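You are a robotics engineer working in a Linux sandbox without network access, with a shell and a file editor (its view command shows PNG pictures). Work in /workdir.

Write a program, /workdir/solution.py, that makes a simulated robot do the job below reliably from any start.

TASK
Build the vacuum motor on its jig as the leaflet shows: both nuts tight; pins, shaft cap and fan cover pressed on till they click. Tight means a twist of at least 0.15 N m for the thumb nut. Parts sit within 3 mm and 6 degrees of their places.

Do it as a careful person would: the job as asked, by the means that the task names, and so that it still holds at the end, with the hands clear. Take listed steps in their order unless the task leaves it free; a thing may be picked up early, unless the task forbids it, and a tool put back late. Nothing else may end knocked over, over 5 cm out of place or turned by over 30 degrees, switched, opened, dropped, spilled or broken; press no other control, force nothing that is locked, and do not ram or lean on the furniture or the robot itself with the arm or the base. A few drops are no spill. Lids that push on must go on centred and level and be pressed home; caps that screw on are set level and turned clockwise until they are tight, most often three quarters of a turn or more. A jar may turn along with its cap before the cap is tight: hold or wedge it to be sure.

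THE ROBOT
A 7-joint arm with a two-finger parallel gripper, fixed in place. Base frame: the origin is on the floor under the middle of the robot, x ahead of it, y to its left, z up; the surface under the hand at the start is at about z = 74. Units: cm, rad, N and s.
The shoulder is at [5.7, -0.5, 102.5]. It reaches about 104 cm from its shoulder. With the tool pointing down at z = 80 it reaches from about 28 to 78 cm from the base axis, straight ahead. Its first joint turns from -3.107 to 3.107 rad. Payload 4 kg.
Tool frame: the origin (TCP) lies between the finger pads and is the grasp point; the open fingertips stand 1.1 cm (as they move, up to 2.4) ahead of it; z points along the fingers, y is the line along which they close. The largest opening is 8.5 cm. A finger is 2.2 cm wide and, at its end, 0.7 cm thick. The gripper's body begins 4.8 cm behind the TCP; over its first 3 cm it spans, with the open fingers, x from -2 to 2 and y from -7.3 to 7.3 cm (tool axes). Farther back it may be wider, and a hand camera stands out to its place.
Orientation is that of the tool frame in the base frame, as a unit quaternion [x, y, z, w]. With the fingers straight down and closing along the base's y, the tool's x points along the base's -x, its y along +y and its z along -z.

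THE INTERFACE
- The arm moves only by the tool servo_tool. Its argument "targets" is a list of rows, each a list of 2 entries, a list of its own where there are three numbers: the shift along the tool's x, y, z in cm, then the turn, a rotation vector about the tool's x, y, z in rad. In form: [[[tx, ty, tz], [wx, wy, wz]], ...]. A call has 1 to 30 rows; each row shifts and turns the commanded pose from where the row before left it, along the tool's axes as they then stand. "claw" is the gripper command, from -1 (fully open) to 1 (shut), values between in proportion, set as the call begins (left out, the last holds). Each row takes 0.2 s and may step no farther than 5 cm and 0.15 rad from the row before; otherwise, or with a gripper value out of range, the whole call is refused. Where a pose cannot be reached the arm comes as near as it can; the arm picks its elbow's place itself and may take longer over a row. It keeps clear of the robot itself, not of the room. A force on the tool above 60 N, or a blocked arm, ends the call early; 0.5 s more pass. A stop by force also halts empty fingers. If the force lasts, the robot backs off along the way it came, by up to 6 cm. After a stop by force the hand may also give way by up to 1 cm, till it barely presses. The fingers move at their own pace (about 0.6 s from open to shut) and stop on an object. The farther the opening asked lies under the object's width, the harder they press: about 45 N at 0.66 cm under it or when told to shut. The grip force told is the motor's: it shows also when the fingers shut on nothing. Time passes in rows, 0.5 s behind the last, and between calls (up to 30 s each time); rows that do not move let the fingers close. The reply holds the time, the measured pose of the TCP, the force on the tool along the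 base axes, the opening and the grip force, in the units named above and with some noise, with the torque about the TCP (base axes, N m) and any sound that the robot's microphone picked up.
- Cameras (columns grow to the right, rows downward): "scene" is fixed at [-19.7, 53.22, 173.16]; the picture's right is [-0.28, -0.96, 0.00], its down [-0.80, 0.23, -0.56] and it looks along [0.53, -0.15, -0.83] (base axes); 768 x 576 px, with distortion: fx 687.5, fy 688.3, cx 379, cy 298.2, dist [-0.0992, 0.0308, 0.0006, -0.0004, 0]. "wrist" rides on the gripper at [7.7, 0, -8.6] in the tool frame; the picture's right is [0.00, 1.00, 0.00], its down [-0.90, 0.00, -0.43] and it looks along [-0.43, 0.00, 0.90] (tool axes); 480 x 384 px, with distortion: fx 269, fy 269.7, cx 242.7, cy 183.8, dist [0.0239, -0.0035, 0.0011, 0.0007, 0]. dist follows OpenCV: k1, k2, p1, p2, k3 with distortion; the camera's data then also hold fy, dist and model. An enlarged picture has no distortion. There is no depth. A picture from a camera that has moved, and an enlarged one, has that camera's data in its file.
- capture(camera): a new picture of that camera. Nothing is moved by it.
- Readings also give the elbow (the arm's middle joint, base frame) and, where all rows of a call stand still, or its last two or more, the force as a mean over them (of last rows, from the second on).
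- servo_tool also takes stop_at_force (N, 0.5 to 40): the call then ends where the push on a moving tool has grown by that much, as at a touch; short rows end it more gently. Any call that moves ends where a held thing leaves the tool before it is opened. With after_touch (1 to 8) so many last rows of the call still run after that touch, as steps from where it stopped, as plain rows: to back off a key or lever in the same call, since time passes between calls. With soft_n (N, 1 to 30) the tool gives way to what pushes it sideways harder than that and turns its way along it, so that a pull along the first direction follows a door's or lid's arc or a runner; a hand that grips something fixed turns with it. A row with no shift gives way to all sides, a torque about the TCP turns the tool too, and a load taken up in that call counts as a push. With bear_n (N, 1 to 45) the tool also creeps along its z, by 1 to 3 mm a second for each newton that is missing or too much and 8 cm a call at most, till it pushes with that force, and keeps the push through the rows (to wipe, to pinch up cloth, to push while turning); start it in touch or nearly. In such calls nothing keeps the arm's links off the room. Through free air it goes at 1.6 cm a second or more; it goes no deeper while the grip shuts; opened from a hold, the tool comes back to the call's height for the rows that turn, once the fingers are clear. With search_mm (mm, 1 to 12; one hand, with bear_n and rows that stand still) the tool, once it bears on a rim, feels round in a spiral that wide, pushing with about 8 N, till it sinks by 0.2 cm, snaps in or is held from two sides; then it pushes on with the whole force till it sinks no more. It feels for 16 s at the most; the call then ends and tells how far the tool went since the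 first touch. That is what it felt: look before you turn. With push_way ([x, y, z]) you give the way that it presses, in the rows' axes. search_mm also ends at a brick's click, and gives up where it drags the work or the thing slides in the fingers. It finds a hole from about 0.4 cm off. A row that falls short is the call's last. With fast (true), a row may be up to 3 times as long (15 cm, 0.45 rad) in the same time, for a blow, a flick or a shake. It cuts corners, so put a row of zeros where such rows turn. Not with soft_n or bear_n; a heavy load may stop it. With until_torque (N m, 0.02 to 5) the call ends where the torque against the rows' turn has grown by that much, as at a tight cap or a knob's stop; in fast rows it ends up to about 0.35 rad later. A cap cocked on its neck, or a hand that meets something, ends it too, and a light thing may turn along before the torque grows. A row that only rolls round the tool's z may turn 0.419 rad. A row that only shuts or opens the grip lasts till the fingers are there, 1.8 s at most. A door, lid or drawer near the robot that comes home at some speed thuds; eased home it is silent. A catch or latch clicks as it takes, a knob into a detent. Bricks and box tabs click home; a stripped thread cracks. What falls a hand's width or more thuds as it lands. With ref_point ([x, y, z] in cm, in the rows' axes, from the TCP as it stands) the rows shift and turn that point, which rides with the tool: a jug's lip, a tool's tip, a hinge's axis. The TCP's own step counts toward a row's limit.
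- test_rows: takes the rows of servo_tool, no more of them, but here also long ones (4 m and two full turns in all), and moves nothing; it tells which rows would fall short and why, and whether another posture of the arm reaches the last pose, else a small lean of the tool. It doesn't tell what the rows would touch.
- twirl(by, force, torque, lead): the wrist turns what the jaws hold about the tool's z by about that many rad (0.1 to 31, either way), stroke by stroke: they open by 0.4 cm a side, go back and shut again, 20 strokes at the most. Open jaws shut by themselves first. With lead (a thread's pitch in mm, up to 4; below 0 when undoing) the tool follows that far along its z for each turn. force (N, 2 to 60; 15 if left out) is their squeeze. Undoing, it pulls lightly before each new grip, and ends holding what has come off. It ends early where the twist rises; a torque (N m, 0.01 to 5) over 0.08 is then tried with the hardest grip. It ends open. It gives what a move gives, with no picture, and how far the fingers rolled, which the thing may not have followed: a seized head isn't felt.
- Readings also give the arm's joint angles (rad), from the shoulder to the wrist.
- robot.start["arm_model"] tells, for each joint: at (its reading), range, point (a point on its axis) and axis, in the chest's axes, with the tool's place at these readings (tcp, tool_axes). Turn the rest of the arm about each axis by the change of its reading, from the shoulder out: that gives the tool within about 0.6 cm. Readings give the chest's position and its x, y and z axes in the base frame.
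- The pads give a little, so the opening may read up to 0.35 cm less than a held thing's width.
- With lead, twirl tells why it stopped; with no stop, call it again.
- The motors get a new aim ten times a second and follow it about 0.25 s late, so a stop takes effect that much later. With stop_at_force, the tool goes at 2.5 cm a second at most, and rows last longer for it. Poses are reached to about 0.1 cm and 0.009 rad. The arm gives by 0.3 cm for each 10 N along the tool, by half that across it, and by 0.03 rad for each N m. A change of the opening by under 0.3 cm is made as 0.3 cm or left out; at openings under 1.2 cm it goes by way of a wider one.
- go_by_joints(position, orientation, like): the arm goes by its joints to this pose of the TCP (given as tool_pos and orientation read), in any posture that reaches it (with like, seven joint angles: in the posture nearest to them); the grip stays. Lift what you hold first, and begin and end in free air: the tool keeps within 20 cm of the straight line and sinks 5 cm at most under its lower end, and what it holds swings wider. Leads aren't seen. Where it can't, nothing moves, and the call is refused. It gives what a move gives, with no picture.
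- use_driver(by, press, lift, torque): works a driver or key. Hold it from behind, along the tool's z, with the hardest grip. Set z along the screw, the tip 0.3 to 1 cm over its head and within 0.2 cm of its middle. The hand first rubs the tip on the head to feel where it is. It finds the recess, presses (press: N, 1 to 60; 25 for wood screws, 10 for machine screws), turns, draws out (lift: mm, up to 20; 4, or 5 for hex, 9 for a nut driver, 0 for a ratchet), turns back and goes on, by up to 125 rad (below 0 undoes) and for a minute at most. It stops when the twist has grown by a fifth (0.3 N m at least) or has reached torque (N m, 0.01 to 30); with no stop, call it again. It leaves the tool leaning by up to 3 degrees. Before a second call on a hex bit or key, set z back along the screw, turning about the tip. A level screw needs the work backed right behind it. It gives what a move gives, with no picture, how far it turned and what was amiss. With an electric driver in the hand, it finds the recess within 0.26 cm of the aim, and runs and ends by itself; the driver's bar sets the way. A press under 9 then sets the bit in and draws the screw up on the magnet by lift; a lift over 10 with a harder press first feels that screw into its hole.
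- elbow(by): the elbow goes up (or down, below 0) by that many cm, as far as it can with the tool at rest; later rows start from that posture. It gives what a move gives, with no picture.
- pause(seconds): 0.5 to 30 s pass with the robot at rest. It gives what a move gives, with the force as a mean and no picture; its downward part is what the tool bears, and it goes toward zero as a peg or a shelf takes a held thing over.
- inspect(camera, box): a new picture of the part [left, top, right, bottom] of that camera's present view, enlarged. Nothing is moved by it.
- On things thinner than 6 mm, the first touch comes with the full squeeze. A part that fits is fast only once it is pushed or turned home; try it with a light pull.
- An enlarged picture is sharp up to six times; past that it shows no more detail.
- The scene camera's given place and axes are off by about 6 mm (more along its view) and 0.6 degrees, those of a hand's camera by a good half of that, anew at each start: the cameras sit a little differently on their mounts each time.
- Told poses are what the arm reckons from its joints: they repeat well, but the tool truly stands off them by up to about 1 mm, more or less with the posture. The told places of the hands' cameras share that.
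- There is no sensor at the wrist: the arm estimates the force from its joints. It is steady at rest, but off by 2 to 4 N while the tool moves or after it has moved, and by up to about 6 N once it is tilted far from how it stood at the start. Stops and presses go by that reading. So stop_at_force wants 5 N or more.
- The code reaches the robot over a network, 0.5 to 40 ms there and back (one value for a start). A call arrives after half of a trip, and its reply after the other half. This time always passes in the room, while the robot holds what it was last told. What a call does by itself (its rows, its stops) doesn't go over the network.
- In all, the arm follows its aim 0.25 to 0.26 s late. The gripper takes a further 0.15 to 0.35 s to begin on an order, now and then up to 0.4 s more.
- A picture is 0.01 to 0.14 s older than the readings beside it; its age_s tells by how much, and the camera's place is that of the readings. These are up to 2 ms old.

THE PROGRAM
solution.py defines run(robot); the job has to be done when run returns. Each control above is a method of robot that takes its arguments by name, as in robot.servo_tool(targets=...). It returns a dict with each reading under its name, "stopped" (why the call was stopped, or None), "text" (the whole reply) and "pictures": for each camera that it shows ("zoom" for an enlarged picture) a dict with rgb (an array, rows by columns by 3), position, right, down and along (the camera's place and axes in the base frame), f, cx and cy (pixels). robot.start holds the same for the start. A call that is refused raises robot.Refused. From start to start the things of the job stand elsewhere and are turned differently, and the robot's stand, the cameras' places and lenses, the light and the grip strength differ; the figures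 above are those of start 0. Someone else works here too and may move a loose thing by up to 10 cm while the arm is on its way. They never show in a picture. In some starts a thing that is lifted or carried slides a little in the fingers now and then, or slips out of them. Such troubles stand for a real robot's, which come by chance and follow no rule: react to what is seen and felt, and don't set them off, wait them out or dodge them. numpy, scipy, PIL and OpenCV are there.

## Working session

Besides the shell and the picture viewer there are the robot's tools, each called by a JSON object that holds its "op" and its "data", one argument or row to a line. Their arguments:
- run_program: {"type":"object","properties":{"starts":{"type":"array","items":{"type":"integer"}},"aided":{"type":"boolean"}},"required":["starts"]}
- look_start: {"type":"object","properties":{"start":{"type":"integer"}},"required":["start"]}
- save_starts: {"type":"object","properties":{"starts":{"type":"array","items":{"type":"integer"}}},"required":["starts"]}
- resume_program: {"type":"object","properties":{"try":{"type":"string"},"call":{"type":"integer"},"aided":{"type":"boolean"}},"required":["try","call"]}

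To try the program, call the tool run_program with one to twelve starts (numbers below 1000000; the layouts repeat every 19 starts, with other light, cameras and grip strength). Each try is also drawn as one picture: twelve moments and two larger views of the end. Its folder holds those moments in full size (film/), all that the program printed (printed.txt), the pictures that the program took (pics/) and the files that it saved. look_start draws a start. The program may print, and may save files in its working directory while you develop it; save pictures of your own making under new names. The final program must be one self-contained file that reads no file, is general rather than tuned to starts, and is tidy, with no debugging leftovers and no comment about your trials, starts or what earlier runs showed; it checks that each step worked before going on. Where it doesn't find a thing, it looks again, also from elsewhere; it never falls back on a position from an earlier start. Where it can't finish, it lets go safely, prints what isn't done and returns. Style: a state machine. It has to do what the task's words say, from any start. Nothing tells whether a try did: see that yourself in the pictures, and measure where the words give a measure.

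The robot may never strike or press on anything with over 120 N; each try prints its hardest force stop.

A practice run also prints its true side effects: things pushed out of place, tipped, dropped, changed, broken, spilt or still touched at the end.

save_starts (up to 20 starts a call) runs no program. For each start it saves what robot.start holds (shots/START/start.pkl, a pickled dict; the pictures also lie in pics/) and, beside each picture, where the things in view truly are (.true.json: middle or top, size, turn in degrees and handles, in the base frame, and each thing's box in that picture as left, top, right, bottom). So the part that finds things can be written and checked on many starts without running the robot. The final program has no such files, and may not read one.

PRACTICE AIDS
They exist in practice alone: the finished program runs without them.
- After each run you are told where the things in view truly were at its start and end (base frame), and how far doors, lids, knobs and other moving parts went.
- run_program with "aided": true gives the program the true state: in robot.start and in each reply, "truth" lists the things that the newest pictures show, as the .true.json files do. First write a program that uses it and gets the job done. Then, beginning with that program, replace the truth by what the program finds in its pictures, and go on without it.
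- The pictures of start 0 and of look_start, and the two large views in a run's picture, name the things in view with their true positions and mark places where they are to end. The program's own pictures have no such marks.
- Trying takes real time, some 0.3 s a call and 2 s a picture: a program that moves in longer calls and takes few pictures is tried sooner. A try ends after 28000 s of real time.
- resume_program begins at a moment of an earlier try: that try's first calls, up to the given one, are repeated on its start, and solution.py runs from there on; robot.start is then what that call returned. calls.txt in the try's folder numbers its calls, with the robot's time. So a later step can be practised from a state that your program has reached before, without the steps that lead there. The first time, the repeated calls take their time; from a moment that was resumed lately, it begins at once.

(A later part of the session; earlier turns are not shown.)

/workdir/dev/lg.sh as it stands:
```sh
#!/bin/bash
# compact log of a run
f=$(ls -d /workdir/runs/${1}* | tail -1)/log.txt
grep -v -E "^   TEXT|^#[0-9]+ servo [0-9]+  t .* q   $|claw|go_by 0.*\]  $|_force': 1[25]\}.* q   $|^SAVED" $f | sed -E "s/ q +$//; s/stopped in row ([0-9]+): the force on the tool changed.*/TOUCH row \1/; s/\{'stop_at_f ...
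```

```bash
cd /workdir/dev && cat m7_arm.py m8_bench.py
```

```text
from m6_hand import *


# ---------------------------------------------------------------- the robot

STILL = [[0.0, 0.0, 0.0], [0.0, 0.0, 0.0]]


class Dropped(Trouble):
    """What the fingers held is no longer between them."""


class Arm:
    """Moves the tool and takes pictures with the hand's camera."""

    def __init__(self, robot):
        self.robot = robot
        self.lens = robot.start["pictures"]["wrist"]
        self.drift = np.zeros(6)
        self.mounts, self.mount_error = [], np.eye(4)
        self.held, self.held_width, self.clicks = None, 0.0, 0
        self.pose = self.aim = self.reply = None
        self.note(robot.start)
        self.mount = inverse(self.told) @ eye_of(self.lens)

    def note(self, reply, doubt=1.0):
        """Takes in a reply. The pose that the motors aim at is reckoned from the rows; doubt tells how far that
        reckoning gives way to the measured pose, which the joints' friction scatters."""
        before = self.pose
        self.clicks += reply is not self.reply and reply.get("heard") in ("snap", "click")
        self.reply, self.opening, self.joints = reply, reply["opening"], np.array(reply["joint angles"])
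        self.told = pose(reply["tool_pos"], Rotation.from_quat(reply["orientation"]).as_matrix())
        self.pose = pose(self.told[:3, 3] + self.drift[:3], turn(self.drift[3:]) @ self.told[:3, :3])
        off = step_of(inverse(self.aim) @ self.pose) if doubt < 1 else None
        near = doubt < 1 and np.linalg.norm(off[:3]) < 0.3 and np.linalg.norm(off[3:]) < 0.025
        self.aim = self.aim @ nudge(doubt * off) if near else self.pose
        if self.held:
            self.held.pose = self.pose @ inverse(before) @ self.held.pose
            if self.opening < self.held_width - min(0.6, 0.55 * self.held_width):
                name, self.held = self.held.kind.name, None
                raise Dropped(f"the {name} left the fingers")
        return reply

    def run(self, path, rest=1, **options):
        """Goes through the poses, and tells why it stopped short of the last one, if it did."""
        path = path + path[-1:] * rest
        for first in range(0, len(path), 30):
            part = path[first:first + 30]
            steps = [step_of(inverse(a) @ b) for a, b in zip([self.aim] + part, part)]
            reply = self.robot.servo_tool(targets=[[step[:3].tolist(), step[3:].tolist()] for step in steps], **options)
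            self.aim = part[-1]
            if self.note(reply, 1.0 if reply["stopped"] else 0.3)["stopped"]:
                return reply["stopped"]
        return None

    def move(self, goal, within=0.4, pace=4.0, **options):
        """Goes straight to the goal, and again where it ends too far off."""
        for _ in range(3):
            stopped = self.run(straight_path(self.aim, goal, pace), **options)
            if stopped or apart(self.pose, goal) < within:
                return stopped
        return None

    def swing(self, goal, joints):
        """Goes to the goal by the joints, into that posture."""
        axes = Rotation.from_matrix(turn(-self.drift[3:]) @ goal[:3, :3]).as_quat()
        try:
            reply = self.robot.go_by_joints(position=(goal[:3, 3] - self.drift[:3]).tolist(), orientation=axes.tolist(),
                                            like=joints.tolist())
        except self.robot.Refused:
            return "refused"
        self.aim = goal
        return self.note(reply, 1.0 if reply["stopped"] else 0.3)["stopped"]

    def feel(self, way, force, pace=0.5):
        """Goes along way (a shift in the base frame) till the push has grown by force; tells whether it did."""
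        return bool(self.run(straight_path(self.aim, pose(way) @ self.aim, pace), stop_at_force=force))

    def creep(self, way, pace=0.1):
        """Moves the motors' aim by way (a shift in the base frame), whether the tool can follow or not."""
        count = int(np.ceil(np.linalg.norm(way) / pace - 0.01))
        row = [(self.pose[:3, :3].T @ way / count).tolist(), STILL[1]]
        return self.note(self.robot.servo_tool(targets=[row] * count))

    def bear(self, way, force, seconds, **options):
        """Pushes along the direction way with that force."""
        way = (self.pose[:3, :3].T @ way).tolist()
        rows = [STILL] * int(seconds / 0.2)
        return self.note(self.robot.servo_tool(targets=rows, bear_n=force, push_way=way, **options))

    def open_to(self, opening):
        self.held = None
        self.note(self.robot.servo_tool(targets=[STILL], claw=float(np.clip(1 - 2 * opening / WIDEST, -1, 1))), 0.0)

    def rise(self, height):
        return self.move(raised(self.aim, height), within=1.0)

    def picture(self, points=None, box=(0, 0, 480, 384)):
        """A picture, enlarged round the points or to the box."""
        if points is not None:
            seen = carry(inverse(self.pose @ self.mount @ self.mount_error), points)
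            pixels = [self.lens["cx"], self.lens["cy"]] + self.lens["f"] * seen[:, :2] / np.maximum(seen[:, 2:], 1)
            size = np.array(self.lens["rgb"].shape[1::-1])
            low, high = np.clip(pixels.min(0), 0, size), np.clip(pixels.max(0), 0, size)
            half = size * np.clip(((high - low) / size).max(), 1 / 6, 1) / 2
            middle = np.clip((low + high) / 2, half, size - half)
            box = np.concatenate([middle - half, middle + half])
        data = self.robot.inspect(camera="wrist", box=[int(round(edge)) for edge in box])["pictures"]["zoom"]
        eye = eye_of(data)
        if self.mounts is not None:
            self.mounts.append(step_of(inverse(self.told @ self.mount) @ eye))
        tool = eye @ inverse(self.mount)
        self.drift = np.concatenate([tool[:3, 3] - self.told[:3, 3], step_of(tool @ inverse(self.told))[3:]])
        self.note(self.reply, 0.0)
        return Picture(data, eye @ self.mount_error, hand_at(self.pose, self.opening))

    def overview(self):
        """A picture from the fixed camera."""
        height, width = self.robot.start["pictures"]["scene"]["rgb"].shape[:2]
        data = self.robot.inspect(camera="scene", box=[0, 0, width, height])["pictures"]["zoom"]
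        return Picture(data, eye_of(data))

    def picture_of(self, thing, margin=0.8):
        return self.picture(np.vstack([thing.skin + s * margin * axis for s in SIDES for axis in (X, Y, Z)]))

    def settle_mount(self, pictures):
        """Fixes the camera's told place on the tool as the mean of those seen, and measures by pictures of the open
        fingers how its true place differs."""
        self.mount, self.mounts = self.mount @ nudge(np.mean(self.mounts, axis=0)), None
        fingers, about = Thing(OPEN_FINGERS, np.eye(4)), pose(BETWEEN_PADS, self.mount[:3, :3])
        for picture in pictures:
            picture.eye, picture.hand = self.mount, None
        for spread in ((0.4, 0.4, 0.4, 0, 0, 0.01), (0.1, 0.1, 0.2, 0, 0, 0.01)):
            fingers.pose, _ = fit(fingers, pictures, spread, about=about)
        self.mount_error = inverse(fingers.pose @ self.mount) @ self.mount

    def view_pose(self, point, distance, yaw, slant):
        """The tool's pose that shows the point in the free upper half of the picture.

        The camera is on the hand's side toward yaw and looks that way, slant from straight down."""
        ray = turn(Y * 0.2) @ self.mount[:3, 2]
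        axes = hand_axes(yaw, slant + angle_between(ray, Z))
        return pose(point - axes @ (self.mount[:3, 3] + distance * ray), axes)
from m7_arm import *


# ---------------------------------------------------------------- what is known of the bench

LARGE = (BRACKET, IMPELLER, COVER, FRAME, STATOR, ROTOR, SEAL)
SMALL = (HOLDER, HOLDER, BEARING, BEARING, NUT, NUT, SPACER, COLLAR, CAP, PIN, PIN)
LIKELY = 0.22
HALVES = ((15, 10, 265, 210), (215, 10, 465, 210))
FINGERS_BOX = (60, 180, 420, 384)
RINGS = ([(40, 42, 0.0), (60, 42, 0.0), (84, 46, 0.4)], [(93, 48, 0.5), (70, 42, 0.1), (49, 42, 0.0)])
FARTHEST_LEFT = 1.3
MAP_CORNER, MAP_SIZE, MAP_CELL = np.array([-60.0, -120.0]), (380, 480), 0.5
TABLE_TOP = 74.0
CELLS = np.dstack([np.moveaxis(np.indices(MAP_SIZE), 0, -1) * MAP_CELL + MAP_CORNER, np.full(MAP_SIZE, TABLE_TOP)])


class Bench:
    """Keeps track of the fixtures, the loose parts and the parts that are built in."""

    def __init__(self, arm):
        self.arm, self.floor = arm, TABLE_TOP
        self.jig = self.stand = self.leaflet = None
        self.loose, self.built, self.missing = [], [], list(LARGE + SMALL)
        self.ghosts, self.shunned, self.merits = [], [], {}
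        self.table = np.zeros(MAP_SIZE, bool)

    def things(self, but=None):
        return [thing for thing in [self.jig, self.stand, self.leaflet] + self.built + self.loose
                if thing not in (None, but)]

    # ------------------------------------------------------------ getting about

    def route(self, goal, lifts):
        """Poses and joint angles that take the hand, and what it holds, from over its place to over the goal."""
        arm, things = self.arm, self.things(but=self.arm.held)

        def free(tool, margin):
            load = arm.held and Thing(arm.held.kind, tool @ inverse(arm.pose) @ arm.held.pose)
            if load and (gap_between(load, things, margin) < margin or load.skin[:, 2].min() < self.floor + margin):
                return False
            return clearance(tool, arm.opening, things, self.floor + margin, margin) >= margin

        for margin in (2.0, 0.6):
            for lift in lifts:
                height = max(arm.aim[2, 3], goal[2, 3]) + lift
                up, over = (raised(tool, max(height - tool[2, 3], 0)) for tool in (arm.aim, goal))
                first = arm.joints + joints_for(up, arm.joints) - joints_for(arm.aim, arm.joints)
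                across, angles = joint_path(up, first, over, joints_for(over, joints_for(goal)))
                ends = straight_path(up, arm.aim, 2.0)[:-1] + straight_path(over, goal, 2.0)[:-1]
                if all(free(tool, margin) for tool in across[1:]) and all(free(tool, 0.01) for tool in ends):
                    return across, angles
        raise Trouble("the arm finds no way there")

    def travel(self, goal):
        """Goes up, across and down to the goal: by rows where the arm is at ease, else by its joints."""
        arm = self.arm
        for attempt, lifts in enumerate(((-50, -6, 0, 3, 6, 10, 14, 19, 25), (3, 6, 10, 14, 19, 25), (12, 18, 25))):
            across, angles = self.route(goal, lifts)
            if not attempt and angles[:, 5].min() > 0.5 and abs(angles[0, 2]) < 0.45:
                stopped = arm.run(rows_through([arm.aim] + across + [goal]))
            else:
                stopped = apart(arm.aim, across[0]) > 0.1 and arm.move(across[0], within=2.0)
                legs = 1 + int(np.abs(angles[-1] - angles[0])[:6].max() / 0.9)
                for k in np.linspace(0, len(across) - 1, legs + 1).round().astype(int)[1:]:
                    stopped = stopped or arm.swing(across[k], angles[k])
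                stopped = stopped or (apart(arm.aim, goal) > 0.1 and arm.move(goal))
            if not stopped and apart(arm.pose, goal) < 0.6:
                return
        raise Trouble("the arm does not get there")

    def can_look_from(self, tool):
        joints, things = joints_for(tool), self.things(but=self.arm.held)
        return slack(joints) > 0 and joints[5] > 0.2 and clearance(tool, self.arm.opening, things, self.floor + 2, 2) >= 2

    def view(self, point, distance, swing=0.0, slant=0.0):
        """Takes the camera to where it looks at the point, as nearly in the way asked as arm and room allow."""
        bearing = heading(point - SHOULDER)
        ways = [(abs(more) + abs(aside) * 0.6 + back / 25, more, aside, back) for back in (0, 6, 14)
                for more in (0, 0.15, 0.3, 0.45, 0.6, 0.8, -0.2) for aside in (0, -0.4, 0.4, -0.9, 0.9, -1.5, 1.5)]
        for _, more, aside, back in sorted(ways):
            tool = self.arm.view_pose(point, distance + back, bearing + np.clip(swing + aside, -2.2, 2.2), slant + more)
            if self.can_look_from(tool):
                return self.travel(tool)
        raise Trouble("the camera can't get there")

    def outlooks(self, thing):
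        """The close views that can be had of the thing: a cost, the way from it to the camera and the tool's pose."""
        arm, bearing, found = self.arm, heading(thing.middle - SHOULDER), []
        points, distance = carry(thing.pose, thinned(thing.kind.edges, 40)[:, :3]), 19 + 1.1 * thing.kind.radius
        for swing in (0.0, -0.7, 0.7, -1.4, 1.4, -2.1, 2.1):
            for slant in (-0.3, 0.0, 0.25, 0.5, 0.75, 1.0):
                for back in (0, 7, 15):
                    tool = arm.view_pose(thing.middle, distance + back, bearing + swing, slant)
                    if self.can_look_from(tool):
                        eye = (tool @ arm.mount)[:3, 3]
                        cost = 0.12 * abs(swing) + back / 20 + 0.5 * max(0.6 - joints_for(tool)[5], 0)
                        found.append((cost, in_sight(points, eye, self.things(but=thing) + [thing]).mean(), eye, tool))
                        break
        if not found:
            raise Trouble(f"the camera can't get to the {thing.kind.name}")
        most = max(shown for _, shown, _, _ in found) + 0.01
        return [(cost + 2 * (1 - shown / most), unit(eye - thing.middle), tool) for cost, shown, eye, tool in found]

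    def look_round(self, point, swing, slant):
        """Pictures of what lies round the point."""
        self.view(point, 38, swing, slant)
        return [self.arm.picture(box=box) for box in HALVES]

    # ------------------------------------------------------------ looking over the whole bench

    def sweep(self, offset=0.0):
        """Pictures of the table from arcs round the robot."""
        stops, pictures = [], []
        for k, bearing in enumerate(np.arange(FARTHEST_LEFT - offset, -1.6, -0.46)):
            for radius, distance, slant in RINGS[k % 2]:
                point = SHOULDER * [1, 1, 0] + radius * level(bearing) + self.floor * Z
                if np.linalg.norm(CELLS[self.table] - point, axis=1).min(initial=np.inf) < 5:
                    stops.append((point, distance, 0.0, slant))
        for stop in stops:
            try:
                self.view(*stop)
            except Trouble:
                continue
            pictures += [self.arm.picture(box=box) for box in HALVES]
        return [picture for picture in pictures if np.mean(picture.colours["mat"] > 0.5) > 0.1]

    def map_table(self, pictures):
        """Finds the table's outline from where the mat shows."""
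        mat = np.any([picture.read(picture.colours["mat"], picture.project(CELLS)) > 0.6 for picture in pictures], axis=0)
        labels, count = ndimage.label(ndimage.binary_opening(mat, iterations=3))
        largest = labels == 1 + np.argmax(np.bincount(labels.ravel(), minlength=count + 2)[1:])
        outline = cv2.convexHull(np.argwhere(largest)[:, ::-1].astype(np.int32))
        self.table = cv2.fillConvexPoly(np.zeros(MAP_SIZE, np.uint8), outline, 1) > 0

    def find_leaflet(self, picture):
        """Finds the leaflet, which the arm has to keep clear of, by its outline and by the mat before its foot."""
        feet, best = CELLS[::3, ::3].reshape(-1, 1, 3), (0.0, None)
        face, outline = thinned(LEAFLET.skin, 30), rectangle((-21.1, 21.1), (0, 30), 0)[::2]
        for yaw in np.arange(0, 2 * np.pi, 0.08):
            place, before = spin(Z, yaw) @ LEAFLET_TILT, carry(spin(Z, yaw), line((-20, -3, 0), (20, -3, 0), 8)[:, :3])
            near = feet[picture.read(picture.colours["mat"], picture.project(feet + before)).mean(1) > 0.4]
            near = near[picture.read(picture.colours["mat"], picture.project(near + carry(place, face)), 1).mean(1) < 0.3]
            if len(near):
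                points = near + carry(place, outline[:, :3])
                normals = picture.normals(points, carry(place, outline[:, 3:]))
                scores = picture.agreement(picture.project(points), normals, 2.5).mean(1)
                best = max(best, (scores.max(), pose(near[scores.argmax(), 0]) @ place), key=lambda pair: pair[0])
        if best[0] > LIKELY:
            self.leaflet = Thing(LEAFLET, best[1])
            self.leaflet.pose, _ = fit(self.leaflet, [picture], (1.0, 1.0, 0.1, 0, 0, 0.04))

    def find_fixtures(self, pictures):
        for name, kind in (("jig", JIG), ("stand", STAND)):
            found = sightings(kind, pictures, self.floor, self.things())
            if getattr(self, name) is None and found and found[0][0] > LIKELY:
                setattr(self, name, found[0][1])
        return self.jig is not None and self.stand is not None

    def find_missing(self, pictures, fallen=False):
        """Looks in the pictures for the parts whose places aren't known; with fallen, however they may lie.

        Small parts look much alike, so they vie for each place, first also with those not yet seen from close by."""
        small = list(dict.fromkeys(SMALL))
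        for group, contest in [([kind], False) for kind in LARGE] + [(small, True), (small, False)]:
            found, settled = [], [thing for thing in self.things() if not (contest and thing in self.merits)]
            for kind in (kind for kind in group if kind in self.missing):
                rests = range(len(kind.rests)) if fallen else (0,)
                found += sightings(kind, pictures, self.floor, settled, rests)
                if fallen or kind.radius < 2:
                    for shelf, height in self.shelves():
                        found += sightings(kind, pictures, height, settled, rests, shelf)
            found = [(score * thing.kind.radius ** 0.3, thing) for score, thing in found if score > LIKELY]
            for merit, thing in sorted(found, key=lambda pair: -pair[0]):
                self.enter(thing, merit)

    def enter(self, thing, merit):
        """Takes a sighting for a missing part, unless its place is better explained otherwise."""
        taken = self.things() + [ghost for ghost in self.ghosts if ghost.kind is thing.kind]
        rivals = [other for other in taken if overlap(thing, other)]
        if thing.kind in self.missing and all(other.kind is not thing.kind and self.merits.get(other, np.inf) < merit - 0.1
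                                              for other in rivals):
            for other in rivals:
                self.lose(other)
            self.missing.remove(thing.kind)
            self.loose.append(thing)
            if thing.kind in SMALL:
                self.merits[thing] = merit

    def lose(self, thing):
        """Takes note that the part isn't where it was thought to be."""
        self.loose.remove(thing)
        self.missing.append(thing.kind)

    def review(self, pictures):
        """Brings what is known of the loose parts in line with new pictures."""
        for thing in list(self.loose):
            shots = [shot for shot in best_shots(thing, pictures) if shot.inside(shot.project(thing.skin)).all()
                     and in_sight(thing.skin, shot.eye[:3, 3], self.things(but=thing) + [shot.hand]).mean() > 0.7]
            if shots and fit(thing, shots, (0.2, 0.2, 0.03, 0, 0, 0.05), self.things())[1] < LIKELY:
                self.lose(thing)
        self.find_missing(pictures, fallen=True)

    def shelves(self):
        """The flat things on which a small part may lie, each with the height of its top."""
        tops = {JIG: PLATE_TOP, STAND: 3.15, FRAME: 0.6, BRACKET: 2.08, IMPELLER: 1.0}
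        return [(thing, thing.pose[2, 3] + tops[thing.kind]) for thing in self.things() if thing.kind in tops]

    def calibrate(self, earlier):
        """Looks at the fingers, and at the jig from several sides, which tells both where the jig is and how the
        camera sits on the hand; puts the earlier pictures right."""
        arm, jig, pictures, fingers = self.arm, self.jig, [], []
        arm.open_to(WIDEST)
        for swing, slant in ((1.7, 0.0), (1.0, 0.5), (0.0, 0.35), (0.0, -0.3), (-1.0, 0.5), (-1.7, 0.0)):
            self.view(jig.middle, 29, swing, slant)
            pictures.append(arm.picture_of(jig, 1.2))
            if slant <= 0:
                fingers.append(arm.picture(box=FINGERS_BOX))
        arm.settle_mount(fingers)
        for picture in pictures:
            picture.eye = picture.eye @ arm.mount_error
        pivot = carry(inverse(arm.mount @ arm.mount_error), BETWEEN_PADS)
        jig.pose, lean = fit_mount(jig, pictures, self.things(), pivot)
        arm.mount_error, self.floor = arm.mount_error @ lean, jig.pose[2, 3]
        for picture in earlier:
            picture.eye = picture.eye @ arm.mount_error
        self.stand.pose, _ = fit(self.stand, best_shots(self.stand, earlier), (0.5, 0.5, 0.05, 0, 0, 0.1), self.things())
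```

{"op": "run_program", "data": {
  "starts": [32,33,34,35,36]
}}

```text
start 32: the program ran to its end; ended at 1997 s after 875 calls; force stops 0; side effects: none; picture: runs/038_start32/film.png
truly, at the start (base frame, cm): end frame middle [37.8, 27.8, 79.8], turned -114.0 degrees; wound stator middle [30.0, 39.8, 76.3], turned 170.0 degrees; wound rotor middle [82.6, 14.8, 76.0], turned -116.0 degrees; fan bracket middle [44.0, 61.2, 75.5], turned 100.0 degrees; shaft spacer middle [54.1, 4.0, 74.5], turned -18.0 degrees; fan impeller middle [48.5, 42.5, 75.0], turned -49.0 degrees; flanged collar middle [65.1, 17.0, 74.5], turned -157.0 degrees; inlet seal middle [69.3, 25.6, 74.5], turned -148.0 degrees; motor bearing middle [74.9, -2.6, 74.4], turned 33.0 degrees; brush holder middle [45.3, 16.7, 74.7], turned 74.0 degrees; motor bearing middle [92.8, 6.7, 74.4], turned -59.0 degrees; brush holder middle [64.8, 34.9, 74.7], turned 167.0 degrees; shaft cap middle [58.5, 8.9, 74.7], turned 63.0 degrees; fan cover middle [90.5, -9.6, 76.7], turned 81.0 degrees; lock pin middle [61.2, 5.6, 74.6], turned -79.0 degrees; lock pin middle [57.5, 22.9, 76.0], turned 72.0 degrees
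truly, at the end (base frame, cm): end frame middle [56.9, 24.4, 81.2], turned 135.0 degrees; wound stator middle [56.9, 24.4, 82.1], turned 134.0 degrees; wound rotor middle [56.9, 24.4, 82.9], turned 76.0 degrees; fan bracket middle [56.9, 24.4, 85.1], turned 135.0 degrees; fan impeller middle [56.9, 24.4, 88.9], turned -64.0 degrees; flanged collar middle [56.9, 24.4, 88.5], turned -116.0 degrees; inlet seal middle [56.9, 24.3, 90.3], turned 167.0 degrees; motor bearing middle [56.9, 24.4, 76.8], turned -54.0 degrees; brush holder middle [54.0, 27.4, 78.5], turned 134.0 degrees; brush holder middle [59.9, 21.4, 78.5], turned -45.0 degrees; shaft cap middle [56.9, 24.4, 90.0], turned -65.0 degrees; fan cover middle [56.9, 24.4, 88.2], turned 112.0 degrees; lock pin middle [53.6, 27.8, 79.4], turned -168.0 degrees; leaflet middle [84.3, 40.3, 87.3], turned -49.0 degrees

start 33: the program ran to its end; ended at 1890 s after 826 calls; force stops 0; side effects: none; picture: runs/038_start33/film.png
truly, at the start (base frame, cm): end frame middle [34.1, 24.2, 79.8], turned 61.0 degrees; wound stator middle [25.0, 33.6, 76.3], turned 126.0 degrees; wound rotor middle [44.1, 13.7, 76.0], turned 125.0 degrees; fan bracket middle [32.2, 54.6, 75.5], turned 171.0 degrees; shaft spacer middle [53.0, -4.2, 74.5], turned -103.0 degrees; fan impeller middle [45.3, 40.6, 75.0], turned -18.0 degrees; flanged collar middle [61.2, 31.5, 74.5], turned -16.0 degrees; inlet seal middle [73.7, 13.9, 74.5], turned -18.0 degrees; motor bearing middle [87.3, 16.9, 74.4], turned -99.0 degrees; brush holder middle [57.3, 7.0, 74.7], turned 21.0 degrees; motor bearing middle [65.1, 26.8, 74.4], turned 0.0 degrees; brush holder middle [56.8, 36.1, 74.7], turned -147.0 degrees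; shaft cap middle [69.9, -10.0, 74.7], turned -86.0 degrees; fan cover middle [81.7, -20.5, 76.7], turned -52.0 degrees; lock pin middle [67.8, -14.2, 74.6], turned -157.0 degrees; lock pin middle [85.7, 8.8, 74.6], turned 97.0 degrees
truly, at the end (base frame, cm): end frame middle [53.4, 20.9, 81.2], turned -45.0 degrees; wound stator middle [53.4, 20.9, 82.1], turned 135.0 degrees; wound rotor middle [53.4, 20.9, 82.9], turned 45.0 degrees; fan bracket middle [53.4, 20.9, 85.1], turned 135.0 degrees; fan impeller middle [53.4, 21.0, 88.7], turned -33.0 degrees; flanged collar middle [53.4, 21.0, 88.3], turned -16.0 degrees; inlet seal middle [53.4, 20.9, 90.3], turned 124.0 degrees; motor bearing middle [53.4, 20.9, 76.8], turned 32.0 degrees; brush holder middle [50.4, 23.8, 78.5], turned 135.0 degrees; shaft cap middle [53.4, 20.9, 89.9], turned 151.0 degrees; fan cover middle [53.4, 20.9, 88.2], turned -6.0 degrees; lock pin middle [50.1, 24.2, 79.4], turned -163.0 degrees; leaflet middle [76.7, 43.4, 87.3], turned -57.0 degrees

start 34: the program ran to its end; ended at 2055 s after 945 calls; force stops 0; side effects: none; picture: runs/038_start34/film.png
truly, at the start (base frame, cm): end frame middle [36.9, 32.5, 79.8], turned 118.0 degrees; wound stator middle [21.9, 41.3, 76.3], turned -176.0 degrees; wound rotor middle [60.7, 33.3, 76.0], turned 23.0 degrees; fan bracket middle [36.7, 65.3, 75.5], turned -62.0 degrees; shaft spacer middle [68.6, 1.9, 74.5], turned -118.0 degrees; fan impeller middle [43.0, 46.8, 75.0], turned 121.0 degrees; flanged collar middle [45.3, 24.5, 74.5], turned -57.0 degrees; inlet seal middle [54.1, 13.8, 74.5], turned 139.0 degrees; motor bearing middle [78.5, -9.5, 74.4], turned -5.0 degrees; brush holder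 middle [48.4, 10.6, 74.7], turned 145.0 degrees; motor bearing middle [68.3, 26.3, 74.4], turned -53.0 degrees; brush holder middle [61.5, 41.0, 74.7], turned 150.0 degrees; shaft cap middle [65.6, 22.1, 74.7], turned -35.0 degrees; fan cover middle [85.5, 4.1, 76.7], turned -121.0 degrees; lock pin middle [90.8, 16.6, 74.6], turned -49.0 degrees; lock pin middle [48.4, 16.5, 74.6], turned -13.0 degrees
truly, at the end (base frame, cm): end frame middle [53.4, 28.0, 81.2], turned -45.0 degrees; wound stator middle [53.4, 28.0, 82.1], turned 135.0 degrees; wound rotor middle [53.5, 28.0, 82.9], turned -150.0 degrees; fan bracket middle [53.4, 28.0, 85.1], turned -45.0 degrees; fan impeller middle [53.4, 28.1, 88.8], turned 106.0 degrees; flanged collar middle [53.5, 28.0, 88.4], turned -60.0 degrees; inlet seal middle [53.5, 28.0, 90.3], turned 157.0 degrees; brush holder middle [56.4, 25.0, 78.5], turned -45.0 degrees; motor bearing middle [53.4, 28.0, 76.8], turned -44.0 degrees; brush holder middle [50.5, 30.9, 78.5], turned 135.0 degrees; shaft cap middle [53.5, 28.0, 89.9], turned 151.0 degrees; fan cover middle [53.4, 28.0, 88.2], turned -106.0 degrees; lock pin middle [56.7, 24.6, 79.4], turned -165.0 degrees; leaflet middle [76.2, 51.1, 87.3], turned -56.0 degrees

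start 35: the program ran to its end; ended at 1768 s after 806 calls; force stops 0; side effects: none; picture: runs/038_start35/film.png
truly, at the start (base frame, cm): end frame middle [35.2, 27.8, 79.8], turned 118.0 degrees; wound stator middle [26.5, 46.1, 76.3], turned -27.0 degrees; wound rotor middle [88.5, -9.5, 76.0], turned 92.0 degrees; fan bracket middle [42.6, 49.8, 75.5], turned -131.0 degrees; shaft spacer middle [73.3, 17.0, 74.5], turned 99.0 degrees; fan impeller middle [51.4, 36.8, 75.0], turned 45.0 degrees; flanged collar middle [78.4, -13.0, 74.5], turned -48.0 degrees; inlet seal middle [88.4, -0.7, 74.5], turned 67.0 degrees; motor bearing middle [75.4, -9.7, 74.4], turned -104.0 degrees; brush holder middle [52.6, 10.1, 74.7], turned -23.0 degrees; motor bearing middle [77.8, 25.2, 74.4], turned -97.0 degrees; brush holder middle [44.2, 19.9, 74.7], turned 93.0 degrees; shaft cap middle [63.3, -2.3, 74.7], turned 45.0 degrees; fan cover middle [100.1, 13.0, 76.7], turned 179.0 degrees; lock pin middle [76.5, -3.2, 74.6], turned 79.0 degrees; lock pin middle [71.1, 26.4, 74.6], turned 178.0 degrees
truly, at the end (base frame, cm): end frame middle [60.4, 20.9, 81.2], turned -45.0 degrees; wound stator middle [60.4, 20.9, 82.1], turned -45.0 degrees; fan bracket middle [60.4, 20.9, 85.1], turned 135.0 degrees; fan impeller middle [60.5, 20.9, 88.7], turned 15.0 degrees; flanged collar middle [60.5, 20.9, 88.3], turned -14.0 degrees; inlet seal middle [60.4, 20.9, 90.3], turned 84.0 degrees; brush holder middle [63.4, 17.9, 78.5], turned -44.0 degrees; brush holder middle [57.5, 23.9, 78.5], turned 135.0 degrees; shaft cap middle [60.4, 20.9, 89.9], turned -60.0 degrees; fan cover middle [60.4, 20.9, 88.2], turned 179.0 degrees; lock pin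 middle [57.1, 24.2, 79.4], turned -145.0 degrees; lock pin middle [63.8, 17.6, 79.4], turned 29.0 degrees; leaflet middle [80.2, 46.4, 87.3], turned -40.0 degrees

start 36: the program ran to its end; ended at 461 s after 307 calls; force stops 0; side effects: none; picture: runs/038_start36/film.png
truly, at the start (base frame, cm): end frame middle [21.6, 41.0, 79.8], turned -34.0 degrees; wound stator middle [8.5, 53.2, 76.3], turned 43.0 degrees; wound rotor middle [60.9, 33.2, 76.0], turned -79.0 degrees; fan bracket middle [30.3, 69.3, 75.5], turned 108.0 degrees; shaft spacer middle [27.3, 33.4, 74.5], turned 45.0 degrees; fan impeller middle [39.7, 52.4, 75.0], turned 146.0 degrees; flanged collar middle [43.4, 13.5, 74.5], turned -30.0 degrees; inlet seal middle [71.0, -7.2, 74.5], turned 30.0 degrees; motor bearing middle [63.3, 2.7, 74.4], turned 82.0 degrees; brush holder middle [39.5, 23.8, 74.7], turned -166.0 degrees; motor bearing middle [49.7, 48.0, 74.4], turned 139.0 degrees; brush holder middle [49.7, 23.5, 74.7], turned -160.0 degrees; shaft cap middle [55.3, 6.6, 74.7], turned -12.0 degrees; fan cover middle [82.1, 21.5, 76.7], turned 36.0 degrees; lock pin middle [66.8, 30.2, 74.6], turned -25.0 degrees; lock pin middle [32.3, 35.7, 74.6], turned -111.0 degrees
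truly, at the end (base frame, cm): end frame middle [43.0, 35.2, 81.9], turned 150.0 degrees; wound stator middle [8.5, 53.2, 76.3], turned 43.0 degrees; wound rotor middle [60.9, 33.2, 76.0], turned -79.0 degrees; shaft spacer middle [27.3, 33.4, 74.5], turned 45.0 degrees; fan impeller middle [39.7, 52.4, 75.0], turned 146.0 degrees; flanged collar middle [43.4, 13.5, 74.5], turned -30.0 degrees; inlet seal middle [71.0, -7.2, 74.5], turned 30.0 degrees; motor bearing middle [63.3, 2.7, 74.4], turned 82.0 degrees; brush holder middle [39.5, 23.8, 74.7], turned -166.0 degrees; brush holder middle [49.7, 23.5, 74.7], turned -160.0 degrees; shaft cap middle [55.3, 6.6, 74.7], turned -12.0 degrees; fan cover middle [82.1, 21.5, 76.7], turned 36.0 degrees; lock pin middle [66.8, 30.2, 74.6], turned -25.0 degrees; lock pin middle [32.3, 35.7, 74.6], turned -111.0 degrees; thumb nut middle [65.4, 28.1, 74.9], turned 175.0 degrees; thumb nut middle [53.1, 11.7, 74.9], turned -146.0 degrees
```

```bash
cd /workdir && python dev/sm.py 038
```

```text
== 038_start32 done 18 t 1997.0
missing [] way ['collar', 'lock pin'] 
#57 lock pin -> mat cost 7.01 w 1.17 tilts 0 0 [57.5 22.8 76.1] [33.4 52.2 74.6] cpu 73.7
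#74 collar -> mat cost 2.55 w 1.48 tilts 0 0 [65.1 16.9 74.4] [22.5 48. 74. ] cpu 2.4
#168 stator: the stator doesn't show under the fingers
#173 search stator] stator 
#500 upper bearing: the bearing sits askew
#521 upper bearing: the bearing sits askew
#874 The motor is built.
== 038_start33 done 18 t 1890.0
missing [] way ['rotor'] 
#57 rotor -> mat cost 5.90 w 3.96 tilts 0 0 [44.1 13.7 76. ] [25.8 42.1 76. ] cpu 4.2
#273 lock pin -> mat cost 7.48 w 2.60 tilts 15 15 [85.7 8.8 74.6] [18.7 49. 74.6] cpu 45.1
#751 inlet seal: the inlet seal sits askew
#769 inlet seal: the inlet seal sits askew
#786 inlet seal: the inlet seal sits askew
#825 The motor is built.
== 038_start34 done 18 t 2055.1
missing [] way ['rotor', 'collar'] 
#57 collar -> mat cost 2.21 w 1.48 tilts 0 0 [45.3 24.5 74.4] [30. 49.5 74. ] cpu 2.3
#74 rotor -> mat cost 7.62 w 3.96 tilts 21 21 [60.8 33.3 76. ] [29.4 56.2 76. ] cpu 3.0
#239 brush holder -> mat cost 2.74 w 5.80 tilts 0 0 [48.4 10.6 74.7] [19.1 48.3 74. ] cpu 8.9
#323+ go_by_ }
#324+ go_by_ }
#326+ go_by_ }
#326+ first lock pin: the arm does not get there
#326+ go_by_ }
#327+ go_by_ }
#329+ go_by_ }
#329+ first lock pin: the arm does not get there
#394 fan cover -> mat cost 2.38 w 4.34 tilts 15 15 [85.5 4.1 76.7] [19.5 46.5 74. ] cpu 0.7
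#412 lock pin -> mat cost 8.58 w 2.60 tilts 45 45 [90.9 16.5 74.6] [62.8 6.2 74.6] cpu 27.9
#593 first thumb nut: the thumb nut isn't home
#938 The motor is built.
== 038_start35 done 18 t 1767.9
missing [] way [] 
#135 stator: the stator doesn't show under the fingers
#140 search stator] stator 
#178 rotor: the rotor left the fingers
#179 search rotor] rotor 
#192 rotor: the rotor left the fingers
#193 search rotor] rotor 
#295 lock pin -> mat cost 6.38 w 1.17 tilts 0 0 [71.2 26.4 74.6] [29.6 47.3 74.6] cpu 48.6
#805 The motor is built.
== 038_start36 done 0 t 460.8
missing [] way [] 
#67 end frame: the end frame left the fingers
#68 search end frame] end frame 
#81 end frame: the end frame left the fingers
#82 search end frame] end frame 
#96 end frame: the end frame left the fingers
#101 search end frame] end frame 
#108 search end frame] end frame 
#147 end frame: the end frame doesn't show anywhere
#150 search end frame] end frame 
#180 search end frame] end frame 
#216 end frame: the end frame doesn't show anywhere
#219 search end frame] end frame 
#258 search end frame] end frame 
#303 end frame: the end frame doesn't show anywhere
#307 Not done: end frame, lower bearing, stator, rotor, first brush holder, second brush holder, first lock pin
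```

```bash
cd /workdir && dev/lg.sh 038_start36 230 | sed -n '45,130p'
```

```text
STATE carry #95 [end frame] end frame 
#96 servo 26 [49.26, 31.86, 82.4] F [-0.5, 0.7, 0.1] o 0.0 q [1.1, 0.9, 0.8, 1.5, -0.7, 1.1, -0.9] stopped in row 26: the held thing left the tool; the commanded pose is now the measured one {'stopped in row 26': 'the held thing l
SAY end frame: the end frame left the fingers
STATE recover #96 [end frame] end frame the end frame left the fingers
STATE check #97 [end frame] end frame 
FIT f0102_016 sight work step [-0.031 -0.013 -0.012 -0. 0. -0.001] borne 0.78 [-0.057 0.022 -0.012] yaw -0.0 tilt 0.0
FIT f0102_017 examine end frame step [ 0.055 0.026 -0.076 0.021 -0.03 0.01 ] borne 0.04 [46.48 35.147 75.392] yaw -44.4 tilt 2.1
FIT f0102_018 examine end frame step [-0.031 0.044 -0.21 -0.001 -0.011 0.009] borne 0.05 [46.286 35.042 75.854] yaw -44.5 tilt 0.6
FIT f0102_019 examine end frame step [-0.133 -0.005 -0.071 -0.028 -0.002 0.032] borne 0.01 [46.131 34.833 76.596] yaw -43.2 tilt 1.6
FIT f0102_020 examine end frame step [-2.391 0.57 -0.12 -0.142 0.155 0.257] borne 0.20 [43.083 34.65 75.47 ] yaw -30.4 tilt 12.0
FIT f0102_021 examine end frame step [ 0.107 -0.096 0.245 0.036 -0.029 -0.003] borne 0.24 [43.353 34.76 75.666] yaw -30.5 tilt 9.4
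FIT f0102_022 examine end frame step [-2.138 -0.359 0.28 0.043 0.075 0.216] borne 0.18 [43.655 34.843 76.366] yaw -32.6 tilt 5.0
FIT f0102_023 examine end frame step [-0.07 0.081 0.121 -0.003 -0.003 0.003] borne 0.18 [43.601 34.902 76.484] yaw -32.5 tilt 4.7
FIT f0102_024 examine end frame step [-1.982 -0.299 -0.014 0.048 0.13 0.211] borne 0.16 [43.496 34.899 76.705] yaw -33.0 tilt 7.9
FIT f0102_025 examine end frame step [ 0.002 0.123 -0.085 -0.022 0.002 0.019] borne 0.18 [43.487 34.88 76.618] yaw -32.1 tilt 7.8
STATE search #102 [end frame] end frame 
FOUND [('end frame', [43.3, 34.9, 81.3], np.float64(1.0))] missing [] cpu 3.2
STATE choose #105 [end frame] end frame 
STATE locate #105 [end frame] end frame 
FIT f0107_026 locate end frame step [ 0.126 0.006 -0. 0. -0. 0.001] borne 0.30 [43.46 34.891 75.477] yaw 150.4 tilt 0.0
FIT f0109_027 locate end frame step [ 0.278 0.049 0.001 -0. 0. 0.033] borne 0.32 [43.613 34.934 75.479] yaw 152.3 tilt 0.0
STATE search #109 [end frame] end frame 
FOUND [] missing ['end frame'] cpu 4.5
FOUND [] missing ['end frame'] cpu 2.9
FOUND [] missing ['end frame'] cpu 2.1
FOUND [] missing ['end frame'] cpu 11.6
SAY end frame: the end frame doesn't show anywhere
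STATE recover #149 [end frame] end frame the end frame doesn't show anywhere
STATE choose #150 [end frame] end frame 
STATE search #150 [end frame] end frame 
FOUND [('end frame', [43.4, 34.9, 81.3], np.float64(1.0))] missing [] cpu 10.4
STATE choose #177 [end frame] end frame 
STATE locate #177 [end frame] end frame 
FIT f0179_028 locate end frame step [ 0.066 -0.05 0.001 -0. 0. -0.037] borne 0.31 [43.483 34.884 75.482] yaw 150.5 tilt 0.0
FIT f0181_029 locate end frame step [ 0.143 0.06 0.001 -0. 0. -0.007] borne 0.31 [43.561 34.995 75.482] yaw 152.2 tilt 0.0
STATE search #181 [end frame] end frame 
FOUND [] missing ['end frame'] cpu 3.5
FOUND [] missing ['end frame'] cpu 2.4
FOUND [] missing ['end frame'] cpu 2.1
FOUND [] missing ['end frame'] cpu 10.7
SAY end frame: the end frame doesn't show anywhere
STATE recover #218 [end frame] end frame the end frame doesn't show anywhere
STATE choose #219 [end frame] end frame 
STATE search #219 [end frame] end frame 
FOUND [('end frame', [43.4, 34.9, 81.3], np.float64(1.0))] missing [] cpu 15.7
STATE choose #255 [end frame] end frame 
STATE locate #255 [end frame] end frame 
FIT f0257_030 locate end frame step [ 0.04 -0.028 0. -0. 0. 0.001] borne 0.32 [43.449 34.883 75.48 ] yaw 150.5 tilt 0.0
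FIT f0259_031 locate end frame step [ 0.212 0.026 0. -0. 0. 0.034] borne 0.30 [43.621 34.937 75.48 ] yaw 152.4 tilt 0.0
STATE search #259 [end frame] end frame 
FOUND [] missing ['end frame'] cpu 4.0
FOUND [] missing ['end frame'] cpu 2.1
FOUND [] missing ['end frame'] cpu 2.1
FOUND [] missing ['end frame'] cpu 9.9
SAY end frame: the end frame doesn't show anywhere
STATE recover #305 [end frame] end frame the end frame doesn't show anywhere
STATE give_up #306 [end frame] end frame 
SAY Not done: end frame, lower bearing, stator, rotor, first brush holder, second brush holder, first lock pin, second lock pin, fan bracket, upper bearing, first thumb nut, second thumb nut, spacer, impeller, collar, shaft cap, f
```

View /workdir/runs/038_start36/film.png

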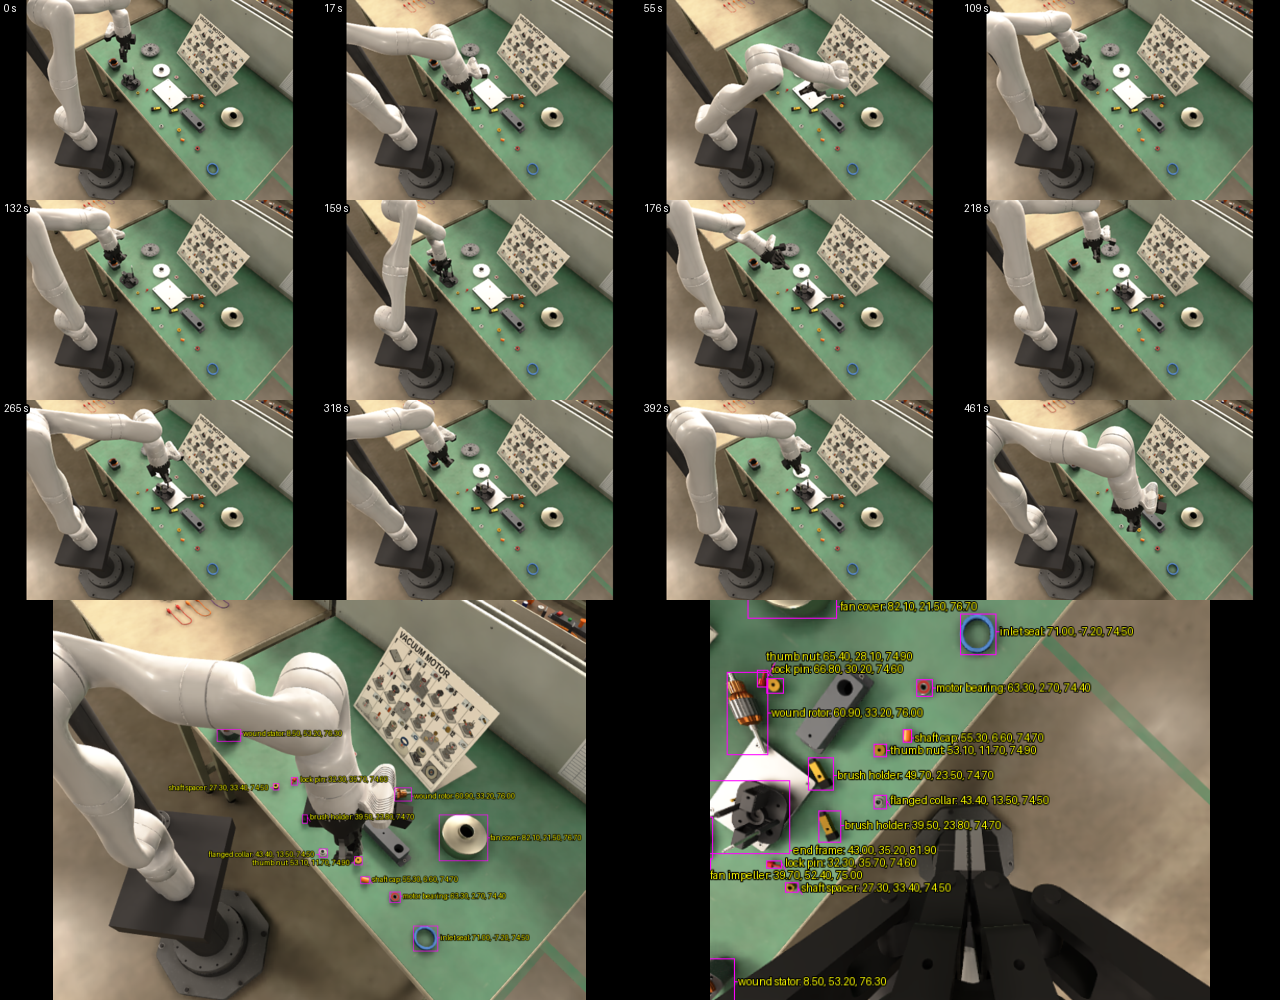

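```bash
cd /workdir && dev/lg.sh 038_start36 200 | sed -n '3,46p'; cat dev/lg.sh; grep -n "slip\|slid" runs/038_start36/printed.txt | head
```

```text
SURVEY jig [46.282 35.014 73.976] yaw 135.1 tilt 0.0 err [-0.273 -0.015 -0.558 -0.006 0. -0.004] missing [] way [] leaf [61.467 51.829 73.973] yaw -53.0 tilt 60.0 cpu 106.6
STATE choose #55 [end frame] None 
STATE locate #55 [end frame] end frame 
FIT f0057_001 locate end frame step [ 0.019 -0.036 0.003 -0. 0. -0. ] borne 0.67 [21.53 40.92 73.981] yaw 146.1 tilt 0.0
STATE plan #57 [end frame] end frame 
PLAN end frame -> end frame cost 0.52 w 2.08 tilts 0 0 [21.5 40.9 79.8] [46.3 35. 75.5] cpu 0.1
STATE grasp #57 [end frame] end frame 
FIT f0061_002 take end frame step [ 0.038 0.014 0.002 -0. -0. -0.002] borne 0.66 [21.568 40.934 73.983] yaw 146.0 tilt 0.0
FIT f0065_003 trace end frame step [-0.041 -0.055 0. -0. 0. -0.025] borne 0.57 [21.559 40.927 73.984] yaw 144.6 tilt 0.0
FIT f0065_004 trace end frame step [-0.01 -0.033 0. -0. 0. 0.002] borne 0.50 [21.586 40.947 73.989] yaw 145.9 tilt 0.1
FIT f0065_005 trace end frame step [-0.018 -0.035 0. -0.003 0. 0.002] borne 0.50 [21.598 40.952 73.994] yaw 146.0 tilt 0.2
STATE carry #66 [end frame] end frame 
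#67 servo 27 [21.67, 43.43, 85.44] F [-0.6, 1.8, -0.3] o 0.0 q [1.3, 0.6, 0.1, 1.7, -0.1, 0.8, 1.0] stopped in row 4: the held thing left the tool; the commanded pose is now the measured one {'stopped
SAY end frame: the end frame left the fingers
STATE recover #67 [end frame] end frame the end frame left the fingers
STATE search #68 [end frame] end frame 
FOUND [('end frame', [20.1, 42.5, 79.8], np.float64(1.0))] missing [] cpu 2.4
STATE choose #71 [end frame] end frame 
STATE locate #71 [end frame] end frame 
FIT f0073_006 locate end frame step [ 0.03 -0.013 0.004 -0. 0. -0.002] borne 0.66 [20.165 42.44 73.98 ] yaw 139.3 tilt 0.0
STATE plan #73 [end frame] end frame 
PLAN end frame -> end frame cost 0.49 w 2.08 tilts 0 0 [20.2 42.4 79.8] [46.3 35. 75.5] cpu 0.1
STATE grasp #73 [end frame] end frame 
FIT f0076_007 take end frame step [-0.001 -0.052 0.002 -0. -0. -0.002] borne 0.67 [20.164 42.388 73.982] yaw 139.2 tilt 0.0
FIT f0080_008 trace end frame step [-0.04 0.019 -0. 0. 0. -0.009] borne 0.56 [20.105 42.385 73.982] yaw 138.7 tilt 0.0
FIT f0080_009 trace end frame step [ 0.021 0.018 0. -0. 0. 0.001] borne 0.53 [20.143 42.389 73.969] yaw 139.2 tilt 0.0
FIT f0080_010 trace end frame step [ 0.017 0.021 0. -0.002 0. 0.001] borne 0.52 [20.152 42.395 73.972] yaw 139.2 tilt 0.1
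#81 servo 2 [16.86, 45.32, 80.6] F [0.0, 1.0, -0.3] o 0.0 q [1.3, 0.7, 0.0, 1.8, -0.0, 0.7, 1.1] stopped in row 2: the held thing left the tool; the commanded pose is now the measured one {'stopped in
SAY end frame: the end frame left the fingers
STATE recover #81 [end frame] end frame the end frame left the fingers
STATE search #82 [end frame] end frame 
FOUND [('end frame', [19.8, 42.9, 79.8], np.float64(1.0))] missing [] cpu 2.7
STATE choose #85 [end frame] end frame 
STATE locate #85 [end frame] end frame 
FIT f0087_011 locate end frame step [ 0.021 -0.025 0.003 -0. 0. 0. ] borne 0.67 [19.808 42.909 73.982] yaw 139.8 tilt 0.0
STATE plan #87 [end frame] end frame 
PLAN end frame -> end frame cost 0.49 w 2.08 tilts 0 0 [19.8 42.9 79.8] [46.3 35. 75.5] cpu 0.1
STATE grasp #87 [end frame] end frame 
FIT f0090_012 take end frame step [-0.003 -0.022 0.002 -0. -0. -0.003] borne 0.67 [19.805 42.887 73.985] yaw 139.6 tilt 0.0
FIT f0094_013 trace end frame step [-0.015 0.02 -0.001 0. 0. 0.009] borne 0.53 [19.775 42.889 73.984] yaw 140.2 tilt 0.0
FIT f0094_014 trace end frame step [ 0.014 -0.014 0. -0. 0. 0.001] borne 0.53 [19.769 42.864 73.975] yaw 139.6 tilt 0.0
FIT f0094_015 trace end frame step [ 0.012 -0.013 0. -0.004 0. 0.002] borne 0.56 [19.782 42.875 73.977] yaw 139.7 tilt 0.2
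STATE carry #95 [end frame] end frame 
#96 servo 26 [49.26, 31.86, 82.4] F [-0.5, 0.7, 0.1] o 0.0 q [1.1, 0.9, 0.8, 1.5, -0.7, 1.1, -0.9] stopped in row 26: the held thing left the tool; the commanded pose is now the measured one {'stopped
#!/bin/bash
# compact log of a run
f=$(ls -d /workdir/runs/${1}* | tail -1)/log.txt
grep -v -E "^   TEXT|^#[0-9]+ servo [0-9]+  t .* q   $|claw|go_by 0.*\]  $|_force': 1[25]\}.* q   $|^SAVED" $f | sed -E "s/ q +$//; s/stopped in row ([0-9]+): the force on the tool changed.*/TOUCH row \1/; s/\{'stop_at_force': ([0-9]+)\}/saf\1/; s/ t [0-9.]+ / /; s/'push_way': [^]]*\]//; s/ +/ /g" | cut -c1-${2:-220}
```

```bash
cd /workdir && grep -n "left the tool" runs/03*/log.txt | cut -c1-220
```

```text
runs/030_start0/log.txt:53:#808 servo 2  t 1827.9 [46.37, 35.1, 96.69] F [-0.5, -0.6, 1.3] o 4.52 q [0.8, 0.6, 0.2, 1.3, -0.1, 1.3, 0.8] stopped in row 2: the held thing left the tool; the commanded pose is now the measu
runs/034_start23/log.txt:92:#117 servo 1 {'claw': 1.0} t 219.2 [51.7, 13.89, 77.16] F [0.3, -0.1, 1.3] o 0.0 q [-0.4, 0.9, -0.3, 2.0, -1.2, 0.6, -0.4] stopped in row 1: the held thing left the tool; the commanded pose is
runs/034_start23/log.txt:162:#160 servo 1 {'claw': 1.0} t 318.7 [27.55, 49.64, 77.2] F [1.0, -2.5, -0.5] o 0.0 q [0.8, 1.1, -0.0, 1.2, -0.7, 1.3, -0.7] stopped in row 1: the held thing left the tool; the commanded pose i
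runs/034_start24/log.txt:1469:#886 servo 7  t 1952.9 [52.6, 32.23, 92.68] F [1.4, -0.6, 0.3] o 4.88 q [0.5, 0.7, -0.1, 1.2, 0.1, 1.2, -0.1] stopped in row 7: the held thing left the tool; the commanded pose is now the me
runs/037_start27/log.txt:154:#130 servo 30  t 231.7 [43.24, 10.85, 86.03] F [2.0, 0.3, -1.5] o 0.0 q [-0.1, 0.6, -0.3, 1.7, -0.0, 1.1, -0.4] stopped in row 18: the held thing left the tool; the commanded pose is now the 
runs/037_start29/log.txt:1441:#898 servo 2  t 2009.6 [72.93, -27.24, 83.97] F [-0.3, 0.3, -0.3] o 3.23 q [-0.4, 1.0, -0.0, 1.0, -0.0, 0.9, 0.2] stopped in row 2: the held thing left the tool; the commanded pose is now th
runs/037_start29/log.txt:1579:#985 servo 7  t 2151.5 [67.61, 16.95, 93.69] F [-0.7, 1.0, -0.4] o 4.79 q [0.1, 0.9, -0.3, 0.8, 0.3, 1.5, 0.3] stopped in row 6: the held thing left the tool; the commanded pose is now the m
runs/038_start33/log.txt:1318:#820 servo 7  t 1883.6 [53.33, 20.95, 93.72] F [-1.5, 0.6, -0.7] o 4.77 q [0.4, 0.6, 0.0, 1.4, -0.0, 1.1, 0.0] stopped in row 6: the held thing left the tool; the commanded pose is now the m
runs/038_start34/log.txt:1354:#845 servo 10  t 1904.8 [53.49, 27.9, 92.56] F [1.8, 0.5, 0.1] o 4.91 q [0.5, 0.7, 0.0, 1.3, -0.0, 1.2, 0.0] stopped in row 10: the held thing left the tool; the commanded pose is now the me
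runs/038_start34/log.txt:1387:#870 servo 10  t 1944.2 [53.6, 28.07, 92.74] F [0.8, -0.2, 0.6] o 4.89 q [0.5, 0.7, -0.1, 1.3, 0.0, 1.2, -0.0] stopped in row 10: the held thing left the tool; the commanded pose is now the 
runs/038_start34/log.txt:1415:#890 servo 7  t 1974.8 [53.56, 28.06, 92.83] F [-1.3, -0.3, -0.8] o 4.91 q [0.5, 0.7, -0.1, 1.3, 0.1, 1.2, -0.0] stopped in row 7: the held thing left the tool; the commanded pose is now the
runs/038_start35/log.txt:226:#178 servo 25  t 329.8 [87.51, -9.08, 91.31] F [0.1, 0.4, 1.3] o 0.0 q [-0.2, 1.0, -0.1, 0.7, 0.0, 0.9, 0.2] stopped in row 4: the held thing left the tool; the commanded pose is now the meas
runs/038_start35/log.txt:249:#192 servo 2  t 346.0 [89.18, -9.97, 80.19] F [-2.1, 0.3, -0.7] o 2.88 q [-0.2, 1.2, -0.1, 0.7, -0.0, 0.7, 0.3] stopped in row 2: the held thing left the tool; the commanded pose is now the m
runs/038_start35/log.txt:1272:#800 servo 7  t 1760.2 [60.39, 20.96, 93.58] F [0.8, 1.4, 1.8] o 4.8 q [0.4, 0.7, -0.0, 1.1, 0.0, 1.3, 0.3] stopped in row 5: the held thing left the tool; the commanded pose is now the meas
runs/038_start36/log.txt:44:#67 servo 27  t 124.5 [21.67, 43.43, 85.44] F [-0.6, 1.8, -0.3] o 0.0 q [1.3, 0.6, 0.1, 1.7, -0.1, 0.8, 1.0] stopped in row 4: the held thing left the tool; the commanded pose is now the measu
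runs/038_start36/log.txt:67:#81 servo 2  t 142.6 [16.86, 45.32, 80.6] F [0.0, 1.0, -0.3] o 0.0 q [1.3, 0.7, 0.0, 1.8, -0.0, 0.7, 1.1] stopped in row 2: the held thing left the tool; the commanded pose is now the measured
runs/038_start36/log.txt:92:#96 servo 26  t 167.0 [49.26, 31.86, 82.4] F [-0.5, 0.7, 0.1] o 0.0 q [1.1, 0.9, 0.8, 1.5, -0.7, 1.1, -0.9] stopped in row 26: the held thing left the tool; the commanded pose is now the measu
```

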